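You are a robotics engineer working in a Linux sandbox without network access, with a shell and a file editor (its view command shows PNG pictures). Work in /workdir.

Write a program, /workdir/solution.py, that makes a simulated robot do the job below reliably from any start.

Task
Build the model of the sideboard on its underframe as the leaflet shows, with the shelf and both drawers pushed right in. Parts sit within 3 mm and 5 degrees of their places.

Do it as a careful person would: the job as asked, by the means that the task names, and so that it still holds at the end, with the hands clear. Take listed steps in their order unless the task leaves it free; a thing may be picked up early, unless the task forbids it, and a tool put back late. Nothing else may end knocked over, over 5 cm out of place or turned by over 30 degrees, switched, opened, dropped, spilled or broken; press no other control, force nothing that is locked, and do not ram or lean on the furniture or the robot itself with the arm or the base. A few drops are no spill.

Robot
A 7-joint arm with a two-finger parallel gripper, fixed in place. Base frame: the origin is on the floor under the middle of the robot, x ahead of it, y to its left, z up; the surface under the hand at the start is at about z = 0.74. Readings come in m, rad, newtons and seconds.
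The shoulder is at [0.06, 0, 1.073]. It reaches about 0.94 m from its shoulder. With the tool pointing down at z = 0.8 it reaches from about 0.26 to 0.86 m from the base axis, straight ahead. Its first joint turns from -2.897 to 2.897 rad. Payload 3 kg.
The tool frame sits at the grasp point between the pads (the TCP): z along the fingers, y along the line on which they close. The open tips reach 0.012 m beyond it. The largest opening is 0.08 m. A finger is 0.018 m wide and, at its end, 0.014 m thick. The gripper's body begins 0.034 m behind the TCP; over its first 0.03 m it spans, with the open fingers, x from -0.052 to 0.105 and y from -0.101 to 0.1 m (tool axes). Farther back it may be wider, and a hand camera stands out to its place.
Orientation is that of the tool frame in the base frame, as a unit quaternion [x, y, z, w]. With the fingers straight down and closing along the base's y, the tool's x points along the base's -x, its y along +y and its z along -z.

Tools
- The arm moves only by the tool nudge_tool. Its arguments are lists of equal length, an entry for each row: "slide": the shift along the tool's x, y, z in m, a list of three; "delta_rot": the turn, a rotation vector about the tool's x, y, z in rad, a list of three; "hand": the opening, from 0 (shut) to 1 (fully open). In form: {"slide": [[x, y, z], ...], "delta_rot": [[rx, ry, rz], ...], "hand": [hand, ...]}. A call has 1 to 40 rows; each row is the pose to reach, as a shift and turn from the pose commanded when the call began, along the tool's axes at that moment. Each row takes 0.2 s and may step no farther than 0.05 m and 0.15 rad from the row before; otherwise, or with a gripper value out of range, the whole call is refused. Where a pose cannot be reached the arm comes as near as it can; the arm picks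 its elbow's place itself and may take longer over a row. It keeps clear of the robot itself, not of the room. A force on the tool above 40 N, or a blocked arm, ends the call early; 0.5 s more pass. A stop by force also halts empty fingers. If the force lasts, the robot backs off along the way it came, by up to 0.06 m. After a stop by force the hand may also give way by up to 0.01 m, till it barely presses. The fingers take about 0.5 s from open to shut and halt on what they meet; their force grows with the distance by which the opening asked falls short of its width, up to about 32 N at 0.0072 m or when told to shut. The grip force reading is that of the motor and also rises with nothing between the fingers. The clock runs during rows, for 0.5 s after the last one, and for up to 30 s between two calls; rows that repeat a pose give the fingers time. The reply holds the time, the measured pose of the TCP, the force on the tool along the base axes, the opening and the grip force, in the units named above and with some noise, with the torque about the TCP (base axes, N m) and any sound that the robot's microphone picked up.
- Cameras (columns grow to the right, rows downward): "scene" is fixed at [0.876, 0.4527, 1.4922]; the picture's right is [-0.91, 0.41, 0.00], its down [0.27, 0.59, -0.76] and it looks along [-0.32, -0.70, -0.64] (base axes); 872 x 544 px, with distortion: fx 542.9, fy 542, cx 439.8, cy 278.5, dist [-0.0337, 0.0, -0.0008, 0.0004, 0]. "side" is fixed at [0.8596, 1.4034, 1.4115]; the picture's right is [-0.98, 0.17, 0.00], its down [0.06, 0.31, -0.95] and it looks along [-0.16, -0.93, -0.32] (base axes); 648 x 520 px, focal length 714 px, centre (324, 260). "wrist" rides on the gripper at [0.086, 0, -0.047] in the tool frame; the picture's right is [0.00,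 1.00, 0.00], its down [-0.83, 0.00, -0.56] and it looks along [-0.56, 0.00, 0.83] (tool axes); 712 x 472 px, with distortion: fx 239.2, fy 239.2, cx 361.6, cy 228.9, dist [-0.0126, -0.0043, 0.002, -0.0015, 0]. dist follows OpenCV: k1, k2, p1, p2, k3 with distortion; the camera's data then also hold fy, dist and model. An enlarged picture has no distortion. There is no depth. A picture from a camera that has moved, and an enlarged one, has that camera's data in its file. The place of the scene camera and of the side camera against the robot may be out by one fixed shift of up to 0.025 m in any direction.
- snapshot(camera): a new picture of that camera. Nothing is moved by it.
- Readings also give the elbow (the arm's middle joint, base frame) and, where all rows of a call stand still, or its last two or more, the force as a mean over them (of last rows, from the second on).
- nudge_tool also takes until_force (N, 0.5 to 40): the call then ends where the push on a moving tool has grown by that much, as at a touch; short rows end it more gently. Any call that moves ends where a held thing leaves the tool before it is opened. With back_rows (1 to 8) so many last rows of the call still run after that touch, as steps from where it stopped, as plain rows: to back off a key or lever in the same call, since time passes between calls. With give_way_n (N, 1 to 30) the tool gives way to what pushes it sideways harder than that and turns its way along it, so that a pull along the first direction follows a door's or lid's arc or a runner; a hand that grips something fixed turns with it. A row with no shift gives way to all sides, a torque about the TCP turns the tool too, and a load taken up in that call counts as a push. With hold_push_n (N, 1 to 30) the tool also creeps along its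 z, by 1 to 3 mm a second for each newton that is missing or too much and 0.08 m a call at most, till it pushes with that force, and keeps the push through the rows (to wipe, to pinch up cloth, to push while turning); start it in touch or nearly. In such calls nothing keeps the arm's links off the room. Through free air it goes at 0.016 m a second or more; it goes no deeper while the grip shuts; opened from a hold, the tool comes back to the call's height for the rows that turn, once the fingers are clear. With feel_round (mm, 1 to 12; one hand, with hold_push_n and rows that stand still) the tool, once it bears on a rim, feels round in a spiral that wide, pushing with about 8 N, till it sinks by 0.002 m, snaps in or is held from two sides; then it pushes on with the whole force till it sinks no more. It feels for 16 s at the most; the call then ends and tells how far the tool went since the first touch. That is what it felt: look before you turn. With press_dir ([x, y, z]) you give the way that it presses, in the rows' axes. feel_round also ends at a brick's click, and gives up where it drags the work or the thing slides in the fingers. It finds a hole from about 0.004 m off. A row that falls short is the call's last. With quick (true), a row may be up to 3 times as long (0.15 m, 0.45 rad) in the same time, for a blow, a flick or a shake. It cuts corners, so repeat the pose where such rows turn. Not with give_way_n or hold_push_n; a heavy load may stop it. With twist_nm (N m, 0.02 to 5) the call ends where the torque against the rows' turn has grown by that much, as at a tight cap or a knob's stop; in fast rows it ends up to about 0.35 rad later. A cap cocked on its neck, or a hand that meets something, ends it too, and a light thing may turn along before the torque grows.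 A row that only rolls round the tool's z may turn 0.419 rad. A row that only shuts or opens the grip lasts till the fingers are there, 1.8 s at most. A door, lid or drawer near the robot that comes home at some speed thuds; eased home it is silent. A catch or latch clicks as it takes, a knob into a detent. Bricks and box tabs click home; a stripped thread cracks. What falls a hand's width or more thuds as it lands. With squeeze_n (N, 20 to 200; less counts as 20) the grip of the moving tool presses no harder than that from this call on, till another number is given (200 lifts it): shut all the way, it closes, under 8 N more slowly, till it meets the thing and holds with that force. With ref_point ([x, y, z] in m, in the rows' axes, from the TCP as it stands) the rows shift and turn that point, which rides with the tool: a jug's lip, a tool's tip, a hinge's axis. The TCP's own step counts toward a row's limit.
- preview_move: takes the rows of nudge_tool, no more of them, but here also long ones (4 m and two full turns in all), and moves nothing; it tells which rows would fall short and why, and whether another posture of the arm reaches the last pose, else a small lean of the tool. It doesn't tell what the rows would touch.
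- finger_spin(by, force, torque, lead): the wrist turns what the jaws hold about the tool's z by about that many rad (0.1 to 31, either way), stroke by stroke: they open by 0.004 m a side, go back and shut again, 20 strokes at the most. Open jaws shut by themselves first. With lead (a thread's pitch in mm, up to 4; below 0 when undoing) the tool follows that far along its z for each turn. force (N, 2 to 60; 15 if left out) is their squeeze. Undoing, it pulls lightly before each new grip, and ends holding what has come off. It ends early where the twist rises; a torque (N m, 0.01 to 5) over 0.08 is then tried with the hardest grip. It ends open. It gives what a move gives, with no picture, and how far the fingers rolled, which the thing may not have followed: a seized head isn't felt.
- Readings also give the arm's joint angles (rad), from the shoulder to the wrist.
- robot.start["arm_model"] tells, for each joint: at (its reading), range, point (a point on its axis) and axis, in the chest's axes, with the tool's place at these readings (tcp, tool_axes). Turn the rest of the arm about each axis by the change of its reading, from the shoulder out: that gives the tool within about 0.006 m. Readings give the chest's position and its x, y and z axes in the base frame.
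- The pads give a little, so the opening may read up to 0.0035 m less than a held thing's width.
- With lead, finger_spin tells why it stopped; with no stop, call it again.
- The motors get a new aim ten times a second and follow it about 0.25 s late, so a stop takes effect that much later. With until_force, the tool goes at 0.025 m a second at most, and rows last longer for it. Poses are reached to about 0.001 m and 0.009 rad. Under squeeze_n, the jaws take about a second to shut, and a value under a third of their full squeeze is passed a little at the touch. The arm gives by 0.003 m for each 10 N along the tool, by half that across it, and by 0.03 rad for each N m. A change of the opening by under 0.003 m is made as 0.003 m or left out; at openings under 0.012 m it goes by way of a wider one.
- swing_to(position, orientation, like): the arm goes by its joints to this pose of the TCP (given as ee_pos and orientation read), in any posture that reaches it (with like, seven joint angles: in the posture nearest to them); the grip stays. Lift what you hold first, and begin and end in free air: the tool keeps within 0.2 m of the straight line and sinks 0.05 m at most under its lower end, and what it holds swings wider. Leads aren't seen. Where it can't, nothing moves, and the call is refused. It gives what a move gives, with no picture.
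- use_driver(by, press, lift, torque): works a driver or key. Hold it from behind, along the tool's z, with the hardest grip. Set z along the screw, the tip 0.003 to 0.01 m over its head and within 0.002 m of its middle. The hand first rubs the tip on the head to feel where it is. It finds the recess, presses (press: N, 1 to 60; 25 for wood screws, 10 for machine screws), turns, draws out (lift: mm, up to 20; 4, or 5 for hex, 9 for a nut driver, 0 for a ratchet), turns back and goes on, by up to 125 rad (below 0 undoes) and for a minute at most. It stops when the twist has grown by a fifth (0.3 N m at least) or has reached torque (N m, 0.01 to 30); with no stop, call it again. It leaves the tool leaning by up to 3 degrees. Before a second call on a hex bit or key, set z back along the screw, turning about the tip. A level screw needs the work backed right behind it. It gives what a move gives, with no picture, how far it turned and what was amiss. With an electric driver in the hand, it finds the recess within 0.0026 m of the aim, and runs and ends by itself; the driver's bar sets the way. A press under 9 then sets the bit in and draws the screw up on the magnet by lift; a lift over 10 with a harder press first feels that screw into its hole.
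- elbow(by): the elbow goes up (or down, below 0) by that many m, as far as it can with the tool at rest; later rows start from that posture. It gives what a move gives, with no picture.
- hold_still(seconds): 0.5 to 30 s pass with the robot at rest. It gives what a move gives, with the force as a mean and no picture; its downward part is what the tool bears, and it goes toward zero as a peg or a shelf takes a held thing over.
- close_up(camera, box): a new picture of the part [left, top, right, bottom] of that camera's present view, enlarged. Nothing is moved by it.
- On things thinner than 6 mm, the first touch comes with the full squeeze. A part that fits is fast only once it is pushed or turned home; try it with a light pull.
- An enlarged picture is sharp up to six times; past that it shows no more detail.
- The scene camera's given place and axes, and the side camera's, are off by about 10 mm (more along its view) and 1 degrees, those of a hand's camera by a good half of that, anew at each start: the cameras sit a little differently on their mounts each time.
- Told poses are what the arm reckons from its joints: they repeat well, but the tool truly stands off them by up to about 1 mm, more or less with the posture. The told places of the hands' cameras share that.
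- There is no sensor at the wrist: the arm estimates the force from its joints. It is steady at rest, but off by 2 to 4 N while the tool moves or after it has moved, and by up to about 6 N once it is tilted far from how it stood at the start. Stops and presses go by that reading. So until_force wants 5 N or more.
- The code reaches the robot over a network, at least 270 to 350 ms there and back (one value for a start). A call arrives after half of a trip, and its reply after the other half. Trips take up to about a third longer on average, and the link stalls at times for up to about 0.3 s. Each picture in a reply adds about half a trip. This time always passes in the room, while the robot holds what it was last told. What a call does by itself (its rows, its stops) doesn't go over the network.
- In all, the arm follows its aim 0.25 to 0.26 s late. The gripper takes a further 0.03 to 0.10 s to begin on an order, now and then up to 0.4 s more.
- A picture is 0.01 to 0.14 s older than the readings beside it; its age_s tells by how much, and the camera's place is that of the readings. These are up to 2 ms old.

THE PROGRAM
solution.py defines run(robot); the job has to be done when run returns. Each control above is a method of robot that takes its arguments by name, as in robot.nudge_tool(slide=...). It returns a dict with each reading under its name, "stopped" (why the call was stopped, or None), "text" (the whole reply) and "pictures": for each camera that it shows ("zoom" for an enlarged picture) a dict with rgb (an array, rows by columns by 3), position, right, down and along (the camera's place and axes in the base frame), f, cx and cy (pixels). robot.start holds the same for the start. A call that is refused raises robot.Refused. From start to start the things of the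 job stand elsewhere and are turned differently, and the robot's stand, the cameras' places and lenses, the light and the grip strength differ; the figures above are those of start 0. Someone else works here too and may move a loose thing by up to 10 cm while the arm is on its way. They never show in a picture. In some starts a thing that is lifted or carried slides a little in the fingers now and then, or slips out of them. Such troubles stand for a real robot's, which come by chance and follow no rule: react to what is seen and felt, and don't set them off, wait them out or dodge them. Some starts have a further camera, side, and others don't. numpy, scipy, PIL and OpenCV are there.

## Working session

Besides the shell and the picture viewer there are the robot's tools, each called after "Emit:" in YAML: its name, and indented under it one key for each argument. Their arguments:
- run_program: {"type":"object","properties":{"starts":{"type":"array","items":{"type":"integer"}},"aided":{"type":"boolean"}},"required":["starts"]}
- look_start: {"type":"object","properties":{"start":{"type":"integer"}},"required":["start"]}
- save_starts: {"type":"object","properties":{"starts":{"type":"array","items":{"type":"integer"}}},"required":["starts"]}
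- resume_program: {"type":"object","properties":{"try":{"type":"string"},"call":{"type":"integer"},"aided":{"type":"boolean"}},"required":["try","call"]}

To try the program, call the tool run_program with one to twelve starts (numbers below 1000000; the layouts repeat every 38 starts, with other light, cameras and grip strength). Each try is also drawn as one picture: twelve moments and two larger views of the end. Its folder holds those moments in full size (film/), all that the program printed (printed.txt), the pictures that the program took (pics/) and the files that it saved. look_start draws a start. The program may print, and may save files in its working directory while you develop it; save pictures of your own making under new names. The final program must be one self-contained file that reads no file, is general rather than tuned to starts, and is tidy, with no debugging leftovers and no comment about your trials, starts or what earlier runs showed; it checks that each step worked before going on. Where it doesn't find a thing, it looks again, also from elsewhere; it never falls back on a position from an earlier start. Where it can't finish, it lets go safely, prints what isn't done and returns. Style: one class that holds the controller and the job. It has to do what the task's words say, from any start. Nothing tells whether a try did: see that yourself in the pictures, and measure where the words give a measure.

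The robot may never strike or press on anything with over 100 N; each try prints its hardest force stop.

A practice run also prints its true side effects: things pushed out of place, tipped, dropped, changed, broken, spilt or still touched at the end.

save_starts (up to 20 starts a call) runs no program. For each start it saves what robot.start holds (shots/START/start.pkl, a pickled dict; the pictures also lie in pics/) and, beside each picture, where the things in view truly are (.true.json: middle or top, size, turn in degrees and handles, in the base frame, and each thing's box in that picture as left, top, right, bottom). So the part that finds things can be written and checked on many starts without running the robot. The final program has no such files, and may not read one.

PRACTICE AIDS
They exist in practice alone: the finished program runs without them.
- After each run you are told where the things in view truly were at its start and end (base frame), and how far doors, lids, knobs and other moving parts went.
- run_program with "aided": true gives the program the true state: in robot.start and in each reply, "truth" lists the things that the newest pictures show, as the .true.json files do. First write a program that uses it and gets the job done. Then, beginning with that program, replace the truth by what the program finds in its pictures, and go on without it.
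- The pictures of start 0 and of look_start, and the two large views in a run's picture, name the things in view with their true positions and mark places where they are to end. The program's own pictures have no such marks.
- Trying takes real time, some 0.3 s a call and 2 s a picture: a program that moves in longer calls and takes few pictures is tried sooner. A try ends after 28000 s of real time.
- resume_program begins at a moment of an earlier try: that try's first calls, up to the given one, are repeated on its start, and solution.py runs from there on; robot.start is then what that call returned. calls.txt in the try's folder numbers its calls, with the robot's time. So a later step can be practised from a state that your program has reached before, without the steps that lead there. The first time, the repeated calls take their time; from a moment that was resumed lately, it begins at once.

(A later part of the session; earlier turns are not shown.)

```bash
cd /workdir; cat src/60_handle.py src/65_handle.py
```

```text
    def measure(self, views, part, spread, search=None, *also):
        """Fit a part to the views, where it is thought to be, at these poses and at the best place of a search; nothing is changed by it."""
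        shape, others = SHAPES[part.kind], self.solids(part)
        starts = [part.pose, *also] + ([] if search is None else [search_pose(views, shape, part.pose, others, search)])
        return self.likeliest(views, part, shape, [fit_pose(views, shape, where, others, spread, part.pose) for where in starts])

    def likeliest(self, views, part, shape, fits):
        """The fit of a part that suits the views best together with all that it leaves in sight."""
        def worth(fit):
            cover = [(at, boxes + np.array([[-MM], [MM]])) for at, boxes in placed(shape, fit.pose)]
            return fit.worth + sum(fit_pose(views, self.whole(base, part), base.pose, self.solids(part, base, *self.members(base)) + cover, LYING).worth
                                   for base in self.members(None) if base is not part)

        if all(apart(shape, fits[0].pose, fit.pose) < 1.5 * MM for fit in fits):
            return fits[-1]
        log('     likeliest', ' '.join('%.1f:%.2f/%.0f/%.0f' % (apart(shape, fits[0].pose, fit.pose) / MM, fit.support, fit.worth, worth(fit)) for fit in fits))  #DEV
        return max(fits, key=worth)

    def locate(self, view, base):
        """Bring a thing on the table, with all that sits in it, up to date from this view."""
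        level = flat(*base.pose[:2, 3], self.table, yaw_of(base.pose))
        rest = inv(level) @ base.pose if apart(SHAPES[base.kind], level, base.pose) > 4 * MM else EYE
        shape, others = join([(self.whole(base), rest)]), self.solids(base, *self.members(base))
        for reach, least in ((4 * MM, 0.55), (12 * MM, 0.66)):
            where = search_pose([view], shape, base.pose @ inv(rest), others, np.array([1, 1, 0, 0, 0, 6]) * reach)
            fit = fit_pose([view], shape, where, others, LYING, level)
            log('     locate %s sup %.2f n%d d %s' % (base.kind, fit.support, fit.count, pv(rest @ inv(base.pose) @ fit.pose)))  #DEV
            if fit.count >= 40 and fit.support > least:
                self.shift_whole(base, fit.pose @ rest)
                return True
        return False

    def seek(self, base, *likely):
        """Look round for a thing that is no longer where it stood; these poses of it are likely."""
        bearing, radius = to_polar(base.pose @ pose(SHAPES[base.kind].hull.mean(0)))[:2]
        views = []
        for reach, least, tour in ((0.16, 0.72, ((-0.12, -0.06, 0.5), (0, 0.05, 0), (0.12, -0.06, -0.5))),
                                   (0.3, 0.58, ((0.2, 0.04, -1.2), (0, -0.16, 0), (-0.2, 0.04, 1.2)))):
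            for sideways, outward, twist in tour:
                near = np.clip(radius + outward, 0.32, 0.72)
                self.travel(from_polar(bearing + sideways / near, near, self.table + 0.29, twist))
                views.append(self.look())
            pickle.dump((views, self.things, [t is base for t in self.things].index(True), likely, self.table), open('seek%04d.pkl' % self.robot.n, 'wb'))  #DEV
            fit = self.best_pose(views, base, reach, likely)
            log('NOTE seek', base.kind, fit and '%.2f %s w%.0f' % (fit.support, pv(fit.pose), fit.worth))  #DEV
            if fit and fit.support > least and fit.worth * fit.support > 200:
                self.shift_whole(base, fit.pose)
                if base.kind == "drawer":
                    self.tell_front(views, base)
                return
            likely += (fit.pose,) if fit else ()
        raise Stuck(f"the {base.kind} was not found again")

    def best_pose(self, views, base, reach, likely):
        """The best fit of a thing near where it was last known; a part may also lean on something or stand on edge."""
        shape, without = self.whole(base), [base, *self.members(base)]
        others, middle = self.solids(*without), apply(base.pose, shape.hull.mean(0))
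        known = join([(SHAPES[thing.kind], thing.pose) for thing in self.things if self.stands(thing, without)])
        printed = self.solids(base, *(thing for thing in self.things if thing.kind != "leaflet"))
        views = [ignoring(view, known, printed) for view in views]

        def found(rest, levels, count):
            return self.find(views, shape, levels, middle, reach, without, False, rest, count)[:2]

        def settled(poses):
            fits = (settle(views, shape, where, others) for where in poses)
            return [fit for fit in fits if clearance([(fit.pose, shape.hull.mean(0) + np.zeros((1, 2, 3)))], others) > 0.5 * MM]

        def top_down(rest):
            heights = apply(rest, corners(shape))[:, 2] / MM
            return np.arange(heights.max(), heights.min() + (3 if np.ptp(heights) < 60 else -4), -8)

        def merit(fit):
            return fit.worth * fit.support

        rest = lying(base.kind)[0]
        fits = found(rest, (36, 47, 144) if base is self.model else LEVELS.get(base.kind, top_down(rest)), 10)
        for fit in fits:
            fit.worth *= 1.15
        if base.kind in PARTS:
            fits += settled([fit.pose for fit in fits] + list(likely))
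            if max((fit.support for fit in fits if fit.worth > 300), default=0) < 0.8:
                guesses = sorted((fit for rest in leaning(base.kind) for fit in found(rest, top_down(rest), 3)), key=merit)
                fits += settled(fit.pose for fit in guesses[-14:])
        if not fits:
            return None
        best = max(fits, key=merit)
        where = max((best.pose @ turn for turn in like_poses(base.kind)), key=lambda where: where[2, 2])
        sides = [fit_pose(views, shape, where @ turn, others, np.full(6, 0.2 * MM)) for turn in (EYE, HALF_TURN)]
        best.pose = max(sides, key=lambda fit: fit.worth * (1 + 0.03 * fit.pose[:3, 0] @ base.pose[:3, 0])).pose
        return best

    def measure_hold(self, view, far=True):
        """See how the part sits in the fingers: it may have slid along the pads and turned about their axis."""
        shape = SHAPES[self.held.kind]
        in_hand = join([(shape, self.hold)])
        in_hand.weight *= 1 + 4 * np.abs(in_hand.along[:, 1])
        view.hand, others = view.hand[:1], self.solids()
        kept = fit_pose([view], in_hand, view.tool, others, np.array([0.2 * MM, 0.5 * MM, 0.2 * MM, 0.0015, 0.002, 0.0015]))
        log('     kept %.2f w%.0f %s' % (kept.support, kept.worth, pv(inv(view.tool) @ kept.pose)))  #DEV
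        slides = [pose(-view.tool[2, :3] * (1, 0, 1) * sink * MM, (0, turn, 0)) for sink in (0, 8, 16, 24) for turn in (0, -0.14, 0.14)]
        fits = [kept]
        for slide in slides[:None if far and kept.support < 0.78 else 1]:
            slid = view.tool @ slide
            for share in (1, 0.4):
                slid = search_pose([view], in_hand, slid, others, np.array([5 * MM, 0, 5 * MM, 0, 0.08, 0]) * share, 7)
            slid = fit_pose([view], in_hand, slid, others, np.array([2 * MM, 0.3 * MM, 2 * MM, 0.0015, 0.03, 0.0015]))
            if slid.support > kept.support + (0.1 if slide is slides[0] else 0.2) and slid.worth > 1.1 * kept.worth:
                fits.append(slid)
        fit = self.likeliest([view], self.held, in_hand, fits)
        self.hold = inv(view.tool) @ fit.pose @ self.hold
        view.hand += placed(shape, view.tool @ self.hold)
        return fit

    # ------------------------------------------------------------ handling

    def effort(self, tool, opening, *without):
        """Near zero where the arm gets to this pose with ease and the hand has room, above one where not."""
        table = flat(0, 0, self.table), np.array([box(3000, 3000, (-600, -4))])
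        hands = [(shifted(tool, UP * height), hand_boxes(opening)) for height in (0, 0.04)]
        room = clearance(hands, self.solids(*without) + [ROBOT_COLUMN, table], 0.02)
        failures = sum(norm((tool - failed)[:3, 3]) < 0.01 and norm(rotvec(inv(tool) @ failed)) < 0.3 for failed in self.failed_grips)
        return (max(strain(tool), strain(shifted(tool, UP * 0.07)), 0.3 * cramp(to_polar(tool)), (0.235 - stretch(tool)) / 0.02) + 0.45 * failures
                + 0.03 * abs(to_polar(tool)[3]) + max(0, 4 * MM - room) / (2 * MM) + 0.1 * (1 - room / 0.02))

    def take(self, part, grip):
        """Look at a part from above its grip, close on it and lift it; tells whether that worked."""
        base = part.base or part
        self.opening = grip.opening
        goal = part.pose @ grip.pose
        self.travel(within_reach(shifted(goal, UP * 0.07)), goal, within_reach(shifted(goal, UP * 0.08)))
        view = self.look(apply(base.pose, SHAPES[base.kind].points) if base is not part else None)
        if not self.locate(view, base):
            self.seek(base)
            return False
        if base is not part:
            loose = 10 * part.handled
            spread = np.array([0.3 + 0.1 * loose, 2, 0.2, 2, 4 + 10 * loose, 4 + loose]) * MM
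            part.pose = self.measure([view], part, spread, (MM, 0, 0, 0, 0.17, 0) if loose else None).pose
        goal = part.pose @ grip.pose
        depth = apply(part.pose, corners(SHAPES[part.kind]))[:, 2].max() - goal[2, 3] + 0.015
        self.line(shifted(goal, UP * (depth + 4 * MM)))
        if self.reach_down(goal):
            self.set_hand(0)
            if abs(self.reply["gripper_width"] - grip.width + 1.5 * MM) < 2.6 * MM:
                off = inv(self.tool()) @ goal
                self.hold = pose(off[:3, 3] * (1, 0, 1), rotvec(off) * (0, 1, 0)) @ inv(grip.pose)
                self.held, self.grip, part.base = part, grip, None
                self.line(within_reach(shifted(self.aim, UP * 0.05)), 0.012)
                self.measure_hold(self.look())
                if base is part:
                    self.make_room()
                return True
            self.set_hand(grip.opening)
        self.failed_grips.append(goal)
        self.line(within_reach(shifted(self.aim, UP * 0.05)))
        return False

    def reach_down(self, goal):
        """Bring the open fingers down to a grip; where their tips get to the table, they end just clear of it."""
        gap = lowest_point(goal, self.opening) - self.table
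        if gap > 1.2 * MM:
            return self.line(goal, 4 * MM, until_force=9)
        goal = shifted(goal, -UP * (gap + 0.6 * MM))
        if not self.line(shifted(goal, UP * 3.5 * MM), 4 * MM, 0, until_force=9):
            return False
        self.line(goal, 0.8 * MM, free=False)
        return self.line(shifted(goal, UP * (self.tool()[2, 3] - goal[2, 3] + 0.9 * MM)), free=False)

    def make_room(self):
        """Take the part in the hand a little aside if it hangs close beside something."""
        def room(tool):
            return clearance(placed(SHAPES[self.held.kind], tool @ self.hold) + [(tool, hand_boxes(WIDEST))], others, 0.02)

        others = self.solids()
        if room(self.aim) < 8 * MM:
            self.line(max((shifted(self.aim, way) for way in 7 * np.c_[TAPS[5:], np.zeros(8)]), key=room), 0.005)

    def has_slid(self):
        """Is the part in the hand far from where it was gripped?"""
        return apart(SHAPES[self.held.kind], self.hold, inv(self.grip.pose)) > 8 * MM

    def carrying(self, where):
        """The tool pose that puts the part in the hand at this pose."""
        return where @ inv(self.hold)

    def sight(self, base, seat, aside, *then):
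        """From beside the seat, see both the part in the hand and the thing that is to take it."""
        for _ in range(3):
            self.travel(self.carrying(base.pose @ shifted(seat, aside)), *[self.carrying(base.pose @ shifted(seat, way)) for way in then])
            view = self.look()
            self.measure_hold(view)
            if self.locate(view, base):
                return
            self.seek(base)
        raise Stuck(f"the {base.kind} can't be made out")

    def steady(self, goal):
        """Go to the goal, and turn off it and back till the tool's attitude is right for the part in it."""
        self.line(goal)
        levers = apply(self.hold, corners(SHAPES[self.held.kind]))
        for _ in range(4):
            error = rotvec(inv(goal) @ self.tool())
            if norm(np.cross(error, levers)).max() < 0.65 * MM:
                break
            self.send([goal @ pose(turn=-error / norm(error) * 0.012)] + [goal] * 2)

    def height_over(self, target):
        """How far the part in the hand has still to sink, at its highest corner."""
        points = corners(SHAPES[self.held.kind])
        return (apply(self.tool() @ self.hold, points) - apply(target, points))[:, 2].max()

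    def enter(self, target, rim):
        """Tap round till the part is past a rim of its seat; gives where the seat proved to be."""
        def over(spot, height):
            return self.carrying(shifted(spot, UP * (rim + height)))

        if not self.line(over(target, 3 * MM), 8 * MM, 0, until_force=9):
            return None
        self.steady(over(target, 2.5 * MM))
        for x, y in TAPS:
            spot = target @ flat(x, y)
            lift = [over(spot, 2 * MM)] * 3 if x or y else []
            self.send(lift + [over(spot, height * MM) for height in (0.5, -1.5, -3, -3)], free=False)
            log('     TAP %s rim %.1f at %.1f %.1f left %.1f' % (self.held.kind, rim / MM, x / MM, y / MM, (self.height_over(target) - rim) / MM))  #DEV
            if self.height_over(target) < rim - 1.4 * MM:
                return spot
        return None

    def lower(self, base, seat, rims, aside, rest=0.0):
        """Lower the part in the hand into its seat and let go; tells whether it went in.

        rims are the heights (mm) over the seat at which it has to find its way, rest where it is let go.
        """
        part, rest = self.held, (rest + 0.3) * MM
        for _ in range(3):
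            self.sight(base, seat, np.add(aside, (0, 0, rims[0] + 28)) * MM, UP * (rims[0] + 25) * MM, 0 * UP, UP * 0.07)
            target = base.pose @ seat
            self.line(self.carrying(shifted(target, UP * (rims[0] + 25) * MM)), 0.04, 0)
            for rim in rims:
                target = self.enter(target, rim * MM)
                if target is None:
                    break
            else:
                self.line(self.carrying(shifted(target, UP * rest)), 2 * MM, free=False, until_force=8)
                if "board" in part.kind:
                    self.measure_hold(self.look())
                log('     LEFT %.1f' % ((self.height_over(target) - rest) / MM))  #DEV
                if self.height_over(target) < rest + (1.6 if base is self.model else 8) * MM:
                    self.let_go(base, seat)
                    return True
            self.line(shifted(self.aim, UP * (rims[0] * MM + 0.02 - self.height_over(base.pose @ seat))), 0.01, free=False)
        return False

    def let_go(self, base=None, seat=None, away=UP * 0.07):
        part = self.held
        part.pose, part.base, part.seat = self.tool() @ self.hold, base, seat
        self.held = None
        if base is self.model and part.kind in PANELS:
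            self.cage()
        self.set_hand(self.grip.opening)
        self.line(within_reach(shifted(self.aim, away)), 0.015)

    def cage(self):
        """Keep the fingers close beside a panel, without holding it, till it stands at rest."""
        self.set_hand(8.5 * MM)
        self.send([self.aim] * 4, free=False)

    def sits_well(self, part, spread, search):
        """Look at a part that was let go and tell whether it is in its seat."""
        view = self.look()
        part.pose = part.base.pose @ part.seat
        self.locate(view, part.base)
        fit = self.measure([view], part, np.array(spread) * MM, np.array(search) * MM)
        off = unseated(SHAPES[part.kind], fit.pose, part.pose)
        log('     SITS %s off %.1f sup %.2f' % (part.kind, off / MM, fit.support))  #DEV
        if off > 2.2 * MM:
            part.pose = fit.pose
        return fit.support > 0.5 and off <= 2.2 * MM

    def free_spot(self, solids, tools, *spots, yaws=(0, -0.4, 0.4)):
        """A pose on the table, its y turned so from straight away, with room for these solids and easy for these tool poses."""
        bare = np.uint8(height_map(self.solids() + [ROBOT_COLUMN], 0) == 0)
        rooms = np.minimum(cv2.distanceTransform(bare, cv2.DIST_L2, 5) * MAP_CELL, self.ground + 0.03)
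        spots = np.array([*spots] + [flat(*from_polar(bearing, distance, 0)[:2, 3], self.table, bearing - np.pi / 2 + yaw)
                                     for bearing in to_polar(self.model.pose)[0] + np.arange(-1, 1.01, 0.08)
                                     for distance in np.arange(0.34, 0.72, 0.03) for yaw in yaws])
        room = rooms[cells_of(carried(filling(solids, 0.02), spots))].min(1)
        behind = apply(inv(self.model.pose), spots[:, :3, 3])[:, 1] > -0.03
        merits = (np.minimum(room, 0.07) - 0.2 * (room < 0.005) - 0.03 * behind
                  - 0.02 * norm(spots[:, :3, 3] - self.aim[:3, 3]) - 0.05 * np.abs(norm(spots[:, :2, 3] - SHOULDER[:2]) - 0.53))
        best, most = None, -np.inf
        for k in np.argsort(-merits):
            if merits[k] > most + 0.008:
                merit = merits[k] - 0.06 * sum(self.effort(spots[k] @ tool, WIDEST) for tool in tools)
                best, most = (spots[k], merit) if merit > most else (best, most)
        return best

    def free_slots(self, kind):
        """The racks and their empty slots in which a part of this kind can stand."""
        racks = [rack for rack in self.things if kind in RACK_CONTENTS.get(rack.kind, ()) or kind in PANELS and rack.kind in RACK_CONTENTS]
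        return [(rack, in_slot(k)) for rack in racks for k in range(6)
                if all(norm((other.seat - in_slot(k))[:3, 3]) > 0.01 for other in self.members(rack))]

    def best_slot(self):
        """The best slot for the part in the hand, if it is held so that the camera looks past it."""
        def effort(rack, seat):
            return self.effort(self.carrying(rack.pose @ seat), self.grip.opening)

        slots = [(rack, seat @ turn) for rack, seat in self.free_slots(self.held.kind) for turn in (EYE, HALF_TURN) if self.hold[0, 2] > -0.4]
        return min((slot for slot in slots if effort(*slot) < 1.2), default=None,
                   key=lambda slot: effort(*slot) + 8 * slot[1][0, 3] + (self.held.kind not in RACK_CONTENTS[slot[0].kind]))

    def set_down(self):
        """Put the part in the hand away: a plate into a rack or on its end where the hand can, anything else flat on the table."""
        part, slot = self.held, self.best_slot()
        part.handled = True
        if slot and self.lower(*slot, (22,), (0, 0, 0)):
            part.pose = part.base.pose @ part.seat
            return
        if part.kind == "shelf" and self.hold[2, 0] < 0:
            self.hold = self.hold @ HALF_TURN
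        stands = part.kind in PLATES and self.hold[2, 2] < -0.5
        rest = EYE if stands else min(lying(part.kind), key=lambda rest: self.carrying(rest)[2, 2])

        def tool_on(spot):
            tool = self.carrying(spot @ rest)
            return shifted(tool, UP * (0.3 * MM + max(0, spot[2, 3] - lowest_point(tool, WIDEST))))

        homes = [thing.home for thing in self.things if "board" in thing.kind and "board" in part.kind]
        spot = self.free_spot([(rest, SHAPES[part.kind].hull[None])], [tool_on(EYE), next_grip(part.kind, rest)],
                              *homes, *[home @ HALF_TURN for home in homes], yaws=np.arange(12) * np.pi / 6 if part.kind in PLATES else (0, -0.4, 0.4))
        log('NOTE down', 'stands' if stands else 'lies', to_polar(tool_on(spot)), 'effort %.2f then %.2f' % (self.effort(tool_on(spot), WIDEST), self.effort(spot @ next_grip(part.kind, rest), WIDEST)), pv(inv(self.model.pose) @ spot))  #DEV
        self.travel(within_reach(shifted(tool_on(spot), UP * 0.04)), tool_on(spot))
        self.measure_hold(self.look())
        self.line(shifted(tool_on(spot), UP * 0.012))
        self.line(shifted(tool_on(spot), UP * 3 * MM), 3 * MM, 0, free=False, until_force=10)
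        self.line(shifted(self.aim, UP * -3.3 * MM), 0.9 * MM, free=False)
        self.let_go()
        part.pose = spot @ rest

    def spare_grip(self, part, where):
        """The best grip by which to move a part that is at this pose: its effort, the like pose that it counts from, and the grip."""
        def trouble(effort, _, grip):
            return effort + (effort > 1) + grip.pose[2, 2] - 4 * grip.pose[2, 3] + grip.toll

        options = [(self.effort(where @ turn @ grip.pose, grip.opening, part), where @ turn, grip) for turn in like_poses(part.kind)
                   for grip in spare_grips(part.kind) if (where @ turn @ grip.pose)[2, 2] < -0.5]
        return min(options, default=(np.inf, where, None), key=lambda option: trouble(*option))

    def drag(self, part, worst):
        """Draw a part, under the tips of the shut fingers, to where gripping it takes less effort than this; tells whether it could."""
        def room(way):
            return clearance(placed(SHAPES[part.kind], shifted(part.pose, way)), others, 0.002)

        def trouble(tool, way):
            tip = apply(tool, (0, 0, 0.012))
            efforts = [self.effort(shifted(tool, way * share), 0, part) for share in np.linspace(0, 1, 1 + int(np.ceil(norm(way) / 0.05)))]
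            return max(efforts) + 5 * norm(tip - middle) + 20 * (tip[2] - middle[2])

        others, middle = self.solids(part) + [ROBOT_COLUMN], apply(part.pose, SHAPES[part.kind].hull.mean(0))
        ways = []
        for heading in (flat(0, 0, 0, yaw_of(self.model.pose) + angle)[:3, 0] for angle in np.arange(16) * np.pi / 8):
            free = itertools.takewhile(lambda way: room(way) > room(0) - 2 * MM and self.ground[cells_of(middle + way)] > min(0, self.ground[cells_of(middle)] - 0.005),
                                       np.outer(np.arange(0.015, 0.3, 0.015), heading))
            ways += [(self.spare_grip(part, shifted(part.pose, way))[0], way) for way in list(free)[::-4]]
        tools = [from_polar(*to_polar(pose(tip + 2 * MM * UP))[:3], twist, 0, lean) @ at_mm(0, 0, -12 - 12 * abs(lean))
                 for tip in upper_face(part.kind, part.pose) for twist in np.arange(-3, 7) * np.pi / 6 for lean in (0, -0.45, 0.45)]
        tools = sorted(tools, key=lambda tool: trouble(tool, 0 * UP))[:16]
        for effort, way in sorted((option for option in ways if option[0] <= worst), key=lambda option: min(option[0], 99) + 3 * norm(option[1])):
            tool = min(tools, key=lambda tool: trouble(tool, way))
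            if trouble(tool, way) < 2.2:
                break
        else:
            return False
        log('NOTE drag', way, to_polar(tool), 'trouble %.2f' % trouble(tool, way), 'then %.2f' % effort)  #DEV
        self.opening = 0
        self.travel(within_reach(shifted(tool, UP * 0.07)), tool, shifted(tool, way))
        self.line(shifted(tool, UP * 0.012))
        for _ in range(4):
            self.line(shifted(self.aim, UP * -0.024), 3 * MM, free=False, until_force=6)
            left = (shifted(tool, way) - self.aim)[:3, 3] * (1, 1, 0)
            start = shifted(self.aim, left * min(1, 4 * MM / norm(left)))
            self.send(rows_between(self.aim, start, 1.5 * MM) + rows_between(start, shifted(self.aim, left), 8 * MM), free=False, hold_push_n=6)
            if not self.reply["stopped"]:
                break
        self.aim, self.aim_doubt = self.tool(), 1.0
        part.pose = shifted(part.pose, (self.aim - tool)[:3, 3] * (1, 1, 0))
        self.line(within_reach(shifted(self.aim, UP * 0.07)), 0.015)
        self.opening = WIDEST
        self.seek(part)
        return True

    def bring_near(self, part):
        """Move a part that can't be gripped as its seat asks to a place where it can."""
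        effort, part.pose, grip = self.spare_grip(part, part.pose)
        log('NOTE near effort %.2f' % effort, grip and pv(grip.pose), grip and to_polar(part.pose @ grip.pose))  #DEV
        if effort > (2 if part.base else 1.2) and self.drag(part, np.inf if effort > 2.6 else effort - 0.3):
            return
        if effort > 2.6:
            raise Stuck(f"the hand has no room to take the {part.kind}")
        if self.take(part, grip):
            self.set_down()
```

```bash
cd /workdir; cat src/70_job.py src/80_run.py src/90_dev.py
```

```text
    # ------------------------------------------------------------ the steps of the leaflet

    def mount(self, kind, seats, grips, put_in, prepare=None):
        """Fetch a part of this kind and put it into one of the seats, anew if it doesn't sit well."""
        def effort(part, grip):
            return self.effort(part.pose @ grip.pose, grip.opening, part)

        def trouble(part, seat, grip):
            tool = self.model.pose @ seat @ grip.pose
            polar = to_polar(tool)
            return (effort(part, grip) + to_polar(part.pose)[1] + strain(tool) + 0.05 * abs(polar[3])
                    + 0.2 * cramp(polar - (0, 0.1, 0, 0, 0, 0)))

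        parts = [part for part in self.all_of(kind) if part.base is not self.model]
        for _ in range(20):
            part, seat, grip = min(itertools.product(parts, seats, grips), key=lambda option: trouble(*option))
            parts, misplaced, origin = [part], part.base is self.model, (part.base, part.pose)
            log('MOUNT', kind, 'effort %.2f' % effort(part, grip), 'polar', to_polar(part.pose @ grip.pose))  #DEV
            if misplaced and effort(part, grip) > 3:
                if kind in self.inspect():
                    break
                return
            try:
                if not misplaced and effort(part, grip) > (2 if part.handled else np.clip(self.spare_grip(part, part.pose)[0], 1.2, 2)):
                    self.bring_near(part)
                    continue
                if prepare and not misplaced:
                    prepare()
                if self.take(part, grip) and not (misplaced or self.has_slid()) and put_in(part, seat):
                    return
                if self.held:
                    self.set_down()
            except Lost:
                if self.recover(part, *origin, seat):
                    return
        raise Stuck(f"a {kind} could not be put in")

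    def recover(self, part, base, origin, seat):
        """Find a part that has slipped out of the fingers; tells whether it fell into its seat."""
        self.ck('lost')  #DEV
        shape, seated = SHAPES[part.kind], self.model.pose @ seat
        part.handled = False
        self.set_hand(self.grip.opening)
        self.line(within_reach(shifted(self.aim, UP * 0.07)))
        slots = [rack.pose @ seat for rack, seat in self.free_slots(part.kind)]
        self.seek(part, *[where for where in (origin, seated, *slots) if norm((where - part.pose)[:2, 3]) < 0.05])
        if apart(shape, part.pose, seated) < 2.2 * MM:
            part.base, part.seat, part.pose = self.model, seat, seated
        elif base is not self.model and apart(shape, part.pose, origin) < 4 * MM:
            part.base = base
        return part.base is self.model

    def fit_board(self, kind, y):
        """The second board of a pair is let go early, since the first is in the fingers' way."""
        top, second = kind == "top board", y < 0
        seats = [at_mm(0, y, 133, yaw) for yaw in (0, 180)] if top else [at_mm(0, y, 36, 180 * second)]
        depth = 4.5 if second else 9

        def put_in(part, seat):
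            return (self.lower(self.model, seat, (10.5 if top else 8,), (0, -95 - y, 0), depth + 0.3 if second else 0)
                    and self.sits_well(part, (0.5, 0.5, 2, 10, 10, 4), (0, 0, 6, 0, 40, 0)))
        self.mount(kind, seats, board_grips(depth, 17 if top and not second else 0), put_in, (lambda: self.right_panels(y)) if top else None)

    def fit_upright(self, kind, x, yaws):
        def put_in(part, seat):
            return (self.lower(self.model, seat, (10.5,), (-11 if x > 0 else 11, 0, 0))
                    and self.sits_well(part, (0.5, 0.5, 1, 5, 15, 10), (0, 0, 0, 0, 80, 0)))
        self.mount(kind, [at_mm(x, 0, 36.5, yaw) for yaw in yaws], face_grips(kind), put_in)

    def fit_panel(self, kind, x, y):
        def stands(part):
            return self.sits_well(part, (0.5, 0.7, 1, 5, 15, 6), (0, 0, 0, 0, 130, 0))

        def put_in(part, seat):
            if not self.lower(self.model, seat, (92, 6), (0, -np.sign(y) * 11, 0)):
                return False
            if stands(part):
                return True
            self.stand_up(part)
            return stands(part)
        self.mount(kind, [at_mm(x, y, 41, yaw) for yaw in (90, -90)], face_grips(kind), put_in)

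    def stand_up(self, panel):
        """Bring a panel that leans in its groove upright between the fingers."""
        log('NOTE stand up', panel.kind, pv(inv(self.model.pose @ panel.seat) @ panel.pose))  #DEV
        grip = min((panel.seat @ tool_at(0, 0, 90, yaw) for yaw in (90, -90)), key=lambda grip: abs(to_polar(self.model.pose @ grip)[3] - 0.5))
        self.opening = 0.034
        self.travel(shifted(self.model.pose @ grip, UP * 0.06), self.model.pose @ grip)
        self.locate(self.look(), self.model)
        self.line(shifted(self.model.pose @ grip, UP * 0.025))
        if self.line(self.model.pose @ grip, 4 * MM, until_force=6):
            for opening in (0.028, 0.022, 0.016):
                self.set_hand(opening)
            self.cage()
            self.set_hand(0.014)
        self.line(shifted(self.aim, UP * 0.06), 0.015)

    def right_panels(self, y):
        """See to it that the panels on this side of the model stand straight, as the top board's groove asks."""
        panels = [part for part in self.members(self.model) if part.kind in PANELS and part.seat[1, 3] * y > 0]
        for _ in range(4):
            for part in panels:
                part.pose = self.model.pose @ part.seat
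            view = self.view_model(tool_at(0, 1.7 * y + 20, 250, 90))
            fits = [self.measure([view], part, np.array([0.5, 0.7, 1, 5, 15, 6]) * MM, (0, 0, 0, 0, 0.13, 0)) for part in panels]
            leaning = [part for part, fit in zip(panels, fits) if apart(SHAPES[part.kind], fit.pose, part.pose) > 2.5 * MM]
            log('NOTE panels', ' '.join('%.1f/%.2f' % (apart(SHAPES[part.kind], fit.pose, part.pose) / MM, fit.support) for part, fit in zip(panels, fits)))  #DEV
            if not leaning:
                return
            for part in leaning:
                self.stand_up(part)
        raise Stuck("the panels don't stand straight")

    def level_shelf(self):
        """Rest the shelf's far edge on the table and sink the hand, so that the shelf swings up in the fingers."""
        spot = self.free_spot([(EYE, np.array([box(90, (-70, 35), 1)]))], [tool_at(0, -45, 28, 90)]) @ at_mm(0, 30, 0)
        pivot, hand = (inv(self.hold) @ SHELF_PIVOT)[:3, 3], (spot @ tool_at(0, 0, 0, 90))[:3, :3]

        def shelf_at(slope):
            return spot @ pose(turn=(-slope, 0, 0)) @ at_mm(0, 0, 2.5) @ SHELF_LEVEL

        slopes = np.linspace(np.arcsin(-self.hold[2, 2]), np.radians(17), 16)
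        rows = [pose(apply(shelf_at(slope), pivot), hand) @ inv(SHELF_PIVOT) for slope in slopes]
        self.travel(shifted(rows[0], UP * 0.03), rows[0], rows[-1], shifted(rows[-1], UP * 0.05))
        self.line(shifted(rows[0], UP * 2 * MM), 5 * MM, until_force=8)
        self.send(rows + rows[-1:], free=False)
        self.hold = inv(self.tool()) @ shelf_at(slopes[-1])
        self.line(shifted(self.aim, UP * 0.05), 0.012)
        self.measure_hold(self.look())

    def shove(self, view, point):
        """How far the model has been pushed back or tipped at this point of it."""
        shape, others, where = self.whole(self.model), self.solids(self.model, *self.members(self.model)), self.model.pose
        found = search_pose([view], shape, where @ at_mm(0, 3, 0), others, (0, 7 * MM, 0, 0.04, 0, 0), 8)
        fit = fit_pose([view], shape, found, others, np.array([1 * MM, 4 * MM, 1 * MM, 0.03, 0.002, 0.02]), where)
        log('     shove sup %.2f %s' % (fit.support, pv(inv(where) @ fit.pose)))  #DEV
        return apply(inv(where) @ fit.pose, point)[1] - point[1] if fit.support > 0.45 else 0.01

    def slide_in(self, seat, slack):
        """Slide the part in the hand into its bay, slack mm over its seat, as far as the hand can go, and let go."""
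        def before(way):
            return self.carrying(self.model.pose @ shifted(seat, (0.7 * aside, -way, 0.7 * up + slack * MM)))

        def gets_to(way):
            self.line(before(way), 2.5 * MM, free=False, until_force=10)
            view, hold = self.look(), self.hold
            self.measure_hold(view, far=False)
            shove = self.shove(view, seat[:3, 3] * (1, 0, 1) - (0, 0.045, 0))
            log('     SLIDE %.0f at %.1f %.1f shove %.1f held %.1f' % (way / MM, aside / MM, up / MM, shove / MM, apart(SHAPES[self.held.kind], hold, self.hold) / MM))  #DEV
            return shove < 1.5 * MM + 0.1 * (BAY_DEPTH - way) and apart(SHAPES[self.held.kind], hold, self.hold) < 2 * MM + 0.2 * (BAY_DEPTH - way)

        stand_off = (0, -BAY_DEPTH - 0.026, 0), (0, -0.02, 0), (0, -0.045, 0.025)
        self.sight(self.model, seat, *stand_off)
        for up, aside in TAPS[:9]:
            self.line(before(BAY_DEPTH + 7 * MM), 5 * MM)
            view = self.look()
            self.measure_hold(view, far=False)
            if not self.locate(view, self.model):
                self.sight(self.model, seat, *stand_off)
            self.steady(before(BAY_DEPTH + 3 * MM))
            if all(gets_to(BAY_DEPTH - depth * MM) for depth in (4, 12)):
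                break
        else:
            self.line(before(BAY_DEPTH + 0.025), 5 * MM)
            return False
        others, fingers = self.solids(), hand_boxes(WIDEST)
        way = next((way for way in np.arange(20, 60) * MM if clearance([(before(way), fingers)], others) > 2 * MM), 0.06)
        log('     way %.1f' % (way / MM))  #DEV
        self.line(before(way), 4 * MM, free=False, until_force=10)
        self.let_go(self.model, seat, self.model.pose[:3, :3] @ (0, -0.025, 0.025))
        return True

    def view_model(self, tool, points=None):
        """Look at the model from this pose in its frame, and bring it up to date."""
        for _ in range(3):
            self.travel(within_reach(self.model.pose @ tool))
            view = self.look(None if points is None else apply(self.model.pose, points))
            if self.locate(view, self.model):
                return view
            self.seek(self.model)
        raise Stuck("the model can't be made out")

    def sticks_out(self, part, way):
        """How far the shelf or a drawer, thought to be about this way out of its bay, is seen to stand out."""
        part.pose = self.model.pose @ shifted(part.seat, (0, -way, 0))
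        front = np.array([box((-50, 128), (-60 - way / MM, -30), (30, 144))])
        view = self.view_model(tool_at(BAYS[2], -14, 190, 90), filling([(EYE, front)], 1))
        along = np.abs(part.seat[1, :3])
        fit = self.measure([view], part, np.r_[0.5 * MM + 4 * MM * along, 0.01, 0.01, 0.01], np.r_[8 * MM * along, 0, 0, 0],
                           *[self.model.pose @ part.seat] * bool(0 < way < 0.012))
        log('     WAY %.2f %s' % (fit.support, pv(inv(self.model.pose) @ fit.pose @ inv(part.seat))))  #DEV
        return (part.seat - inv(self.model.pose) @ fit.pose)[1, 3] if fit.support > 0.45 else way + 0.012

    def push_home(self, part, point, lean):
        """Push a part right in with the tips of the shut fingers at this point of it (mm), watching the model."""
        spot = apply(part.seat, np.array(point) * MM)

        def before(way):
            return self.model.pose @ flat(*spot - (0, way, 0)) @ tool_at(0, 0, 0, 90, -lean) @ at_mm(9, 0, -12)

        self.opening = 0
        left = (part.seat - inv(self.model.pose) @ part.pose)[1, 3]
        for beyond in (0.7, 1.5, 1.5, 2.3):
            self.travel(before(left + 0.022), before(0))
            if not self.locate(self.look(), self.model):
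                left = self.sticks_out(part, left)
                continue
            self.line(before(left + 0.014))
            for way in np.linspace(left, -beyond * MM, 2 + int(abs(left) / (7 * MM)))[1:]:
                self.line(before(way), 2.5 * MM, free=False, until_force=12)
                part.pose = self.model.pose @ shifted(part.seat, (0, -way, 0))
                if way > 0 and self.shove(self.look(), spot) > 2.5 * MM:
                    log('NOTE shoved at %.1f' % (way / MM))  #DEV
                    break
            self.line(before(way + 6 * MM), 2 * MM, 0, free=False)
            self.line(before(way + 0.028))
            left = self.sticks_out(part, max(way, 0))
            part.pose = self.model.pose @ shifted(part.seat, (0, -left, 0))
            if left < (1.4 if beyond < 2 else 3) * MM:
                return True
        raise Stuck(f"the {part.kind} doesn't go right in")

    def fit_shelf(self):
        def put_in(part, seat):
            self.level_shelf()
            self.ck('shelf level')  #DEV
            return self.slide_in(seat, 0.3) and self.push_home(part, (1.6, 0, 80.5), 24)
        self.mount("shelf", [at_mm(BAYS[2], 36.15, 89.2) @ SHELF_LEVEL], SHELF_GRIPS, put_in)

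    def fit_drawer(self, z, grips, lean):
        def put_in(part, seat):
            return self.slide_in(seat, 0.7) and self.push_home(part, KNOB[:3, 3] / MM, lean)
        self.mount("drawer", [at_mm(BAYS[2], -3.85, z)], grips, put_in)

    def steps(self):
        """The leaflet's steps in their order: a name, a method and its arguments."""
        sides = (("back", 22.5), ("front", -22.5))
        return ([(f"{side} bottom board", self.fit_board, "bottom board", y) for side, y in sides]
                + [("grooved upright", self.fit_upright, "grooved upright", STATIONS[k], [yaw]) for k, yaw in ((2, 180), (3, 0))]
                + [("upright", self.fit_upright, "upright", STATIONS[k], (0, 180)) for k in (1, 0, 4)]
                + [("back panel", self.fit_panel, f"{size} panel", x, 38.65) for size, x in zip(("wide", "narrow", "narrow", "wide"), BAYS)]
                + [("door", self.fit_panel, "door", x, -38.65) for x in BAYS[::3]]
                + [(f"{side} top board", self.fit_board, "top board", y) for side, y in sides]
                + [("shelf", self.fit_shelf), ("lower drawer", self.fit_drawer, 47, drawer_grips(28), 33),
                   ("upper drawer", self.fit_drawer, 91.9, drawer_grips(22, 8), 15)])

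    def inspect(self):
        """The kinds of the parts that a look over the whole model shows out of place."""
        for part in self.members(self.model):
            part.pose = self.model.pose @ part.seat
        views = [self.view_model(tool_at(x, -40, 215, 90)) for x in (-70, 70)]
        fits = [(part, self.measure(views, part, np.array([1, 1, 1, 10, 10, 10]) * MM, np.array([4, 4, 4, 0, 0, 0]) * MM))
                for part in self.members(self.model)]
        log('NOTE inspect', ' '.join('%.1f/%.2f/%d' % (apart(SHAPES[part.kind], part.pose, fit.pose) / MM, fit.support, fit.count) for part, fit in fits))  #DEV
        return [part.kind for part, fit in fits if fit.count > 100 and (fit.support < 0.35 or unseated(SHAPES[part.kind], fit.pose, part.pose) > 3 * MM)]

    def withdraw(self):
        """Put down what the hand holds, and take it clear of everything."""
        with suppress(Stuck, Lost, self.robot.Refused):
            if self.held:
                self.set_down()
        with suppress(Stuck, Lost, self.robot.Refused):
            if self.held:
                self.line(shifted(self.aim, UP * (self.table - self.aim[2, 3])), 5 * MM, free=False, until_force=6)
                self.let_go()
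            self.travel(from_polar(to_polar(self.aim)[0], 0.42, 1.08))

    def build(self):
        """Do the whole job, and say what is left of it."""
        steps = self.steps()
        try:
            self.survey()
            while self.done < len(steps):
                name, method, *arguments = steps[self.done]
                log('STEP', self.done, name)  #DEV
                method(*arguments)
                self.done += 1
                self.ck('done %d' % self.done)  #DEV
            amiss = self.inspect()
            print(f"All parts are put in, but these seem out of place: {', '.join(amiss)}." if amiss else "The sideboard is built.")
        except (Stuck, self.robot.Refused) as trouble:
            print(f"Stopped: {trouble}. Not done: {', '.join(step[0] for step in steps[self.done:]) or 'the last check'}.")
        self.withdraw()


def run(robot):
    Sideboard(robot).build()
import pickle, time, traceback, os
np.set_printoptions(suppress=True, precision=2, linewidth=200)
CAP = 900
LOG = open('log.txt', 'w')
def log(*a):
    print(*a, file=LOG, flush=True)
def pv(a):
    return '[%s | %s]' % (' '.join('%.2f' % v for v in a[:3, 3] * 1e3), ' '.join('%.1f' % v for v in rotvec(a) * 1e3))
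class Spy:
    def __init__(s, robot, n): s.r = robot; s.n = n; s.start = robot.start; s.Refused = robot.Refused
    def __getattr__(s, name):
        def call(**kw):
            r = getattr(s.r, name)(**kw); s.n += 1
            if s.n > CAP: raise RuntimeError('cap')
            return r
        return call
def overlay(v, items, name):
    im = np.ascontiguousarray(v.image[..., ::-1].clip(0, 255).astype(np.uint8))
    for pts, col in items:
        for u in project(v, pts):
            if abs(u).max() < 1e4: cv2.circle(im, tuple((u * 16).astype(int)), 10, col, -1, cv2.LINE_AA, 4)
    cv2.imwrite(name, im, [cv2.IMWRITE_JPEG_QUALITY, 90])
_fit = fit_pose
def fit_pose(views, shape, where, others, spread, expected=None):
    r = _fit(views, shape, where, others, spread, expected)
    if len(views) == 1 and r.count and hasattr(views[0], 'marks'):
        views[0].marks.append((apply(r.pose, shape.points[r.detail[0][0][1]]), [(0, 255, 0), (255, 0, 255), (0, 255, 255), (255, 255, 0)][len(views[0].marks) % 4]))
    return r
class Dev(Sideboard):
    last = None; resumed = False
    def survey(s):
        if s.model is None: super().survey(); s.ck('surveyed')
    def flush(s):
        if s.last is not None and s.last.marks: overlay(s.last, s.last.marks, 'fit%04d.jpg' % s.last.n)
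    def look(s, points=None):
        s.flush(); v = super().look(points); v.marks = []; v.n = s.robot.n; s.last = v
        log('%4d look f%.0f off %s' % (s.robot.n, v.fx, pv(inv(s.tool()) @ v.tool)))
        return v
    def send(s, rows, free=True, **o):
        if not rows: return True
        g = rows[-1]; r = super().send(rows, free, **o); p = s.reply
        rel = pv(inv(s.model.pose) @ s.tool() @ s.hold) if s.held and norm((s.tool() - s.model.pose)[:2, 3]) < 0.25 else ''
        e = s.tool(); F = p.get('mean force', p['force'])
        log('%4d t%.0f send n%d %s err %s F%s q%s w%.1f %s %s' % (s.robot.n, p['time'], len(rows), o or '', pv(pose(e[:3, 3] - g[:3, 3], e[:3, :3] @ g[:3, :3].T)), list(F), ','.join('%.1f' % v for v in p['joint angles']), p['gripper_width'] * 1e3, rel, p['stopped'] or ('' if r else 'MISS')))
        extra = [k for k in p if k not in KEYS]
        if extra: log('      ', {k: p[k] for k in extra})
        return r
    def measure(s, views, thing, *a, **k):
        r = super().measure(views, thing, *a, **k)
        log('     measure %s%s sup %.2f n%d d %s doubt %s' % (thing.kind, '', r.support, r.count, pv(inv(thing.pose) @ r.pose), r.doubt * 1e3))
        return r
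    def measure_hold(s, view, *a, **k):
        h = s.hold; r = super().measure_hold(view, *a, **k)
        log('     hold sup %.2f w%d d(tool) %s doubt %s' % (r.support, r.worth, pv(s.hold @ inv(h)), r.doubt * 1e3))
        return r
    def ck(s, label=''):
        d = {k: v for k, v in vars(s).items() if k not in ('robot', 'last')}
        d['reply'] = {k: v for k, v in s.reply.items() if k != 'pictures'}
        d['lens'] = SimpleNamespace(**{**vars(s.lens), 'image': np.zeros((472, 712, 1), np.uint8)})
        pickle.dump(d, open('ck%04d.pkl' % s.robot.n, 'wb')); log('CK', s.robot.n, label, 'real %.0f' % (time.time() - T0))
    def ext(s, P, size, cam='scene'):
        pic = s.fixed.get(cam)
        if pic is None: return
        d = np.array(P) - pic['position']; z = d @ pic['along']; u = pic['f'] * d @ pic['right'] / z + pic['cx']; v = pic['f'] * d @ pic['down'] / z + pic['cy']; w = pic['f'] * size / z
        try: s.robot.close_up(camera=cam, box=[int(max(0, u - w)), int(max(0, v - w * .62)), int(min(u + w, 2 * pic['cx'] - 20)), int(min(v + w * .62, 2 * pic['cy'] - 20))])
        except s.robot.Refused as e: log('ext refused', e)
KEYS = {'stops so far', 'stopped', 'text', 'time', 'ee_pos', 'orientation', 'force', 'torque', 'gripper_width', 'finger_force', 'joint angles', 'elbow', 'chest position', 'chest axes', 'pictures', 'mean force', 'truth', "joints allow a turn about the tool's z of"}
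T0 = time.time()
def run(robot):
    if robot.start['time'] > 1:
        import glob
        cks = [(f, pickle.load(open(f, 'rb'))) for f in sorted(glob.glob('/workdir/runs/*/ck*.pkl'), reverse=True)]
        f, d = min(cks, key=lambda c: norm(np.subtract(c[1]['reply']['ee_pos'], robot.start['ee_pos'])) + 1e-4 * abs(c[1]['reply']['time'] - robot.start['time']))
        log('resumed', f)
        job = Dev.__new__(Dev); vars(job).update(d); job.robot = Spy(robot, int(f[-8:-4])); job.resumed = True
        job.arm = make_arm(pickle.load(open('/workdir/shots/0/start.pkl', 'rb'))) if not hasattr(job, 'arm') else job.arm
        for t in job.things: t.handled = getattr(t, 'handled', False)
        job.failed_grips = getattr(job, 'failed_grips', []); job.lens.ignored = None
        if job.ground.shape[-1] == 2: job.ground = depth_map(job.ground[:, 0])
    else:
        job = Dev(Spy(robot, 0)); job.fixed = {k: {a: b for a, b in p.items() if a != 'rgb'} for k, p in robot.start['pictures'].items()}
    try:
        main(job)
    except Exception:
        log(traceback.format_exc()); print(traceback.format_exc()[-600:])
    job.flush(); log('END real %.0f' % (time.time() - T0))
```

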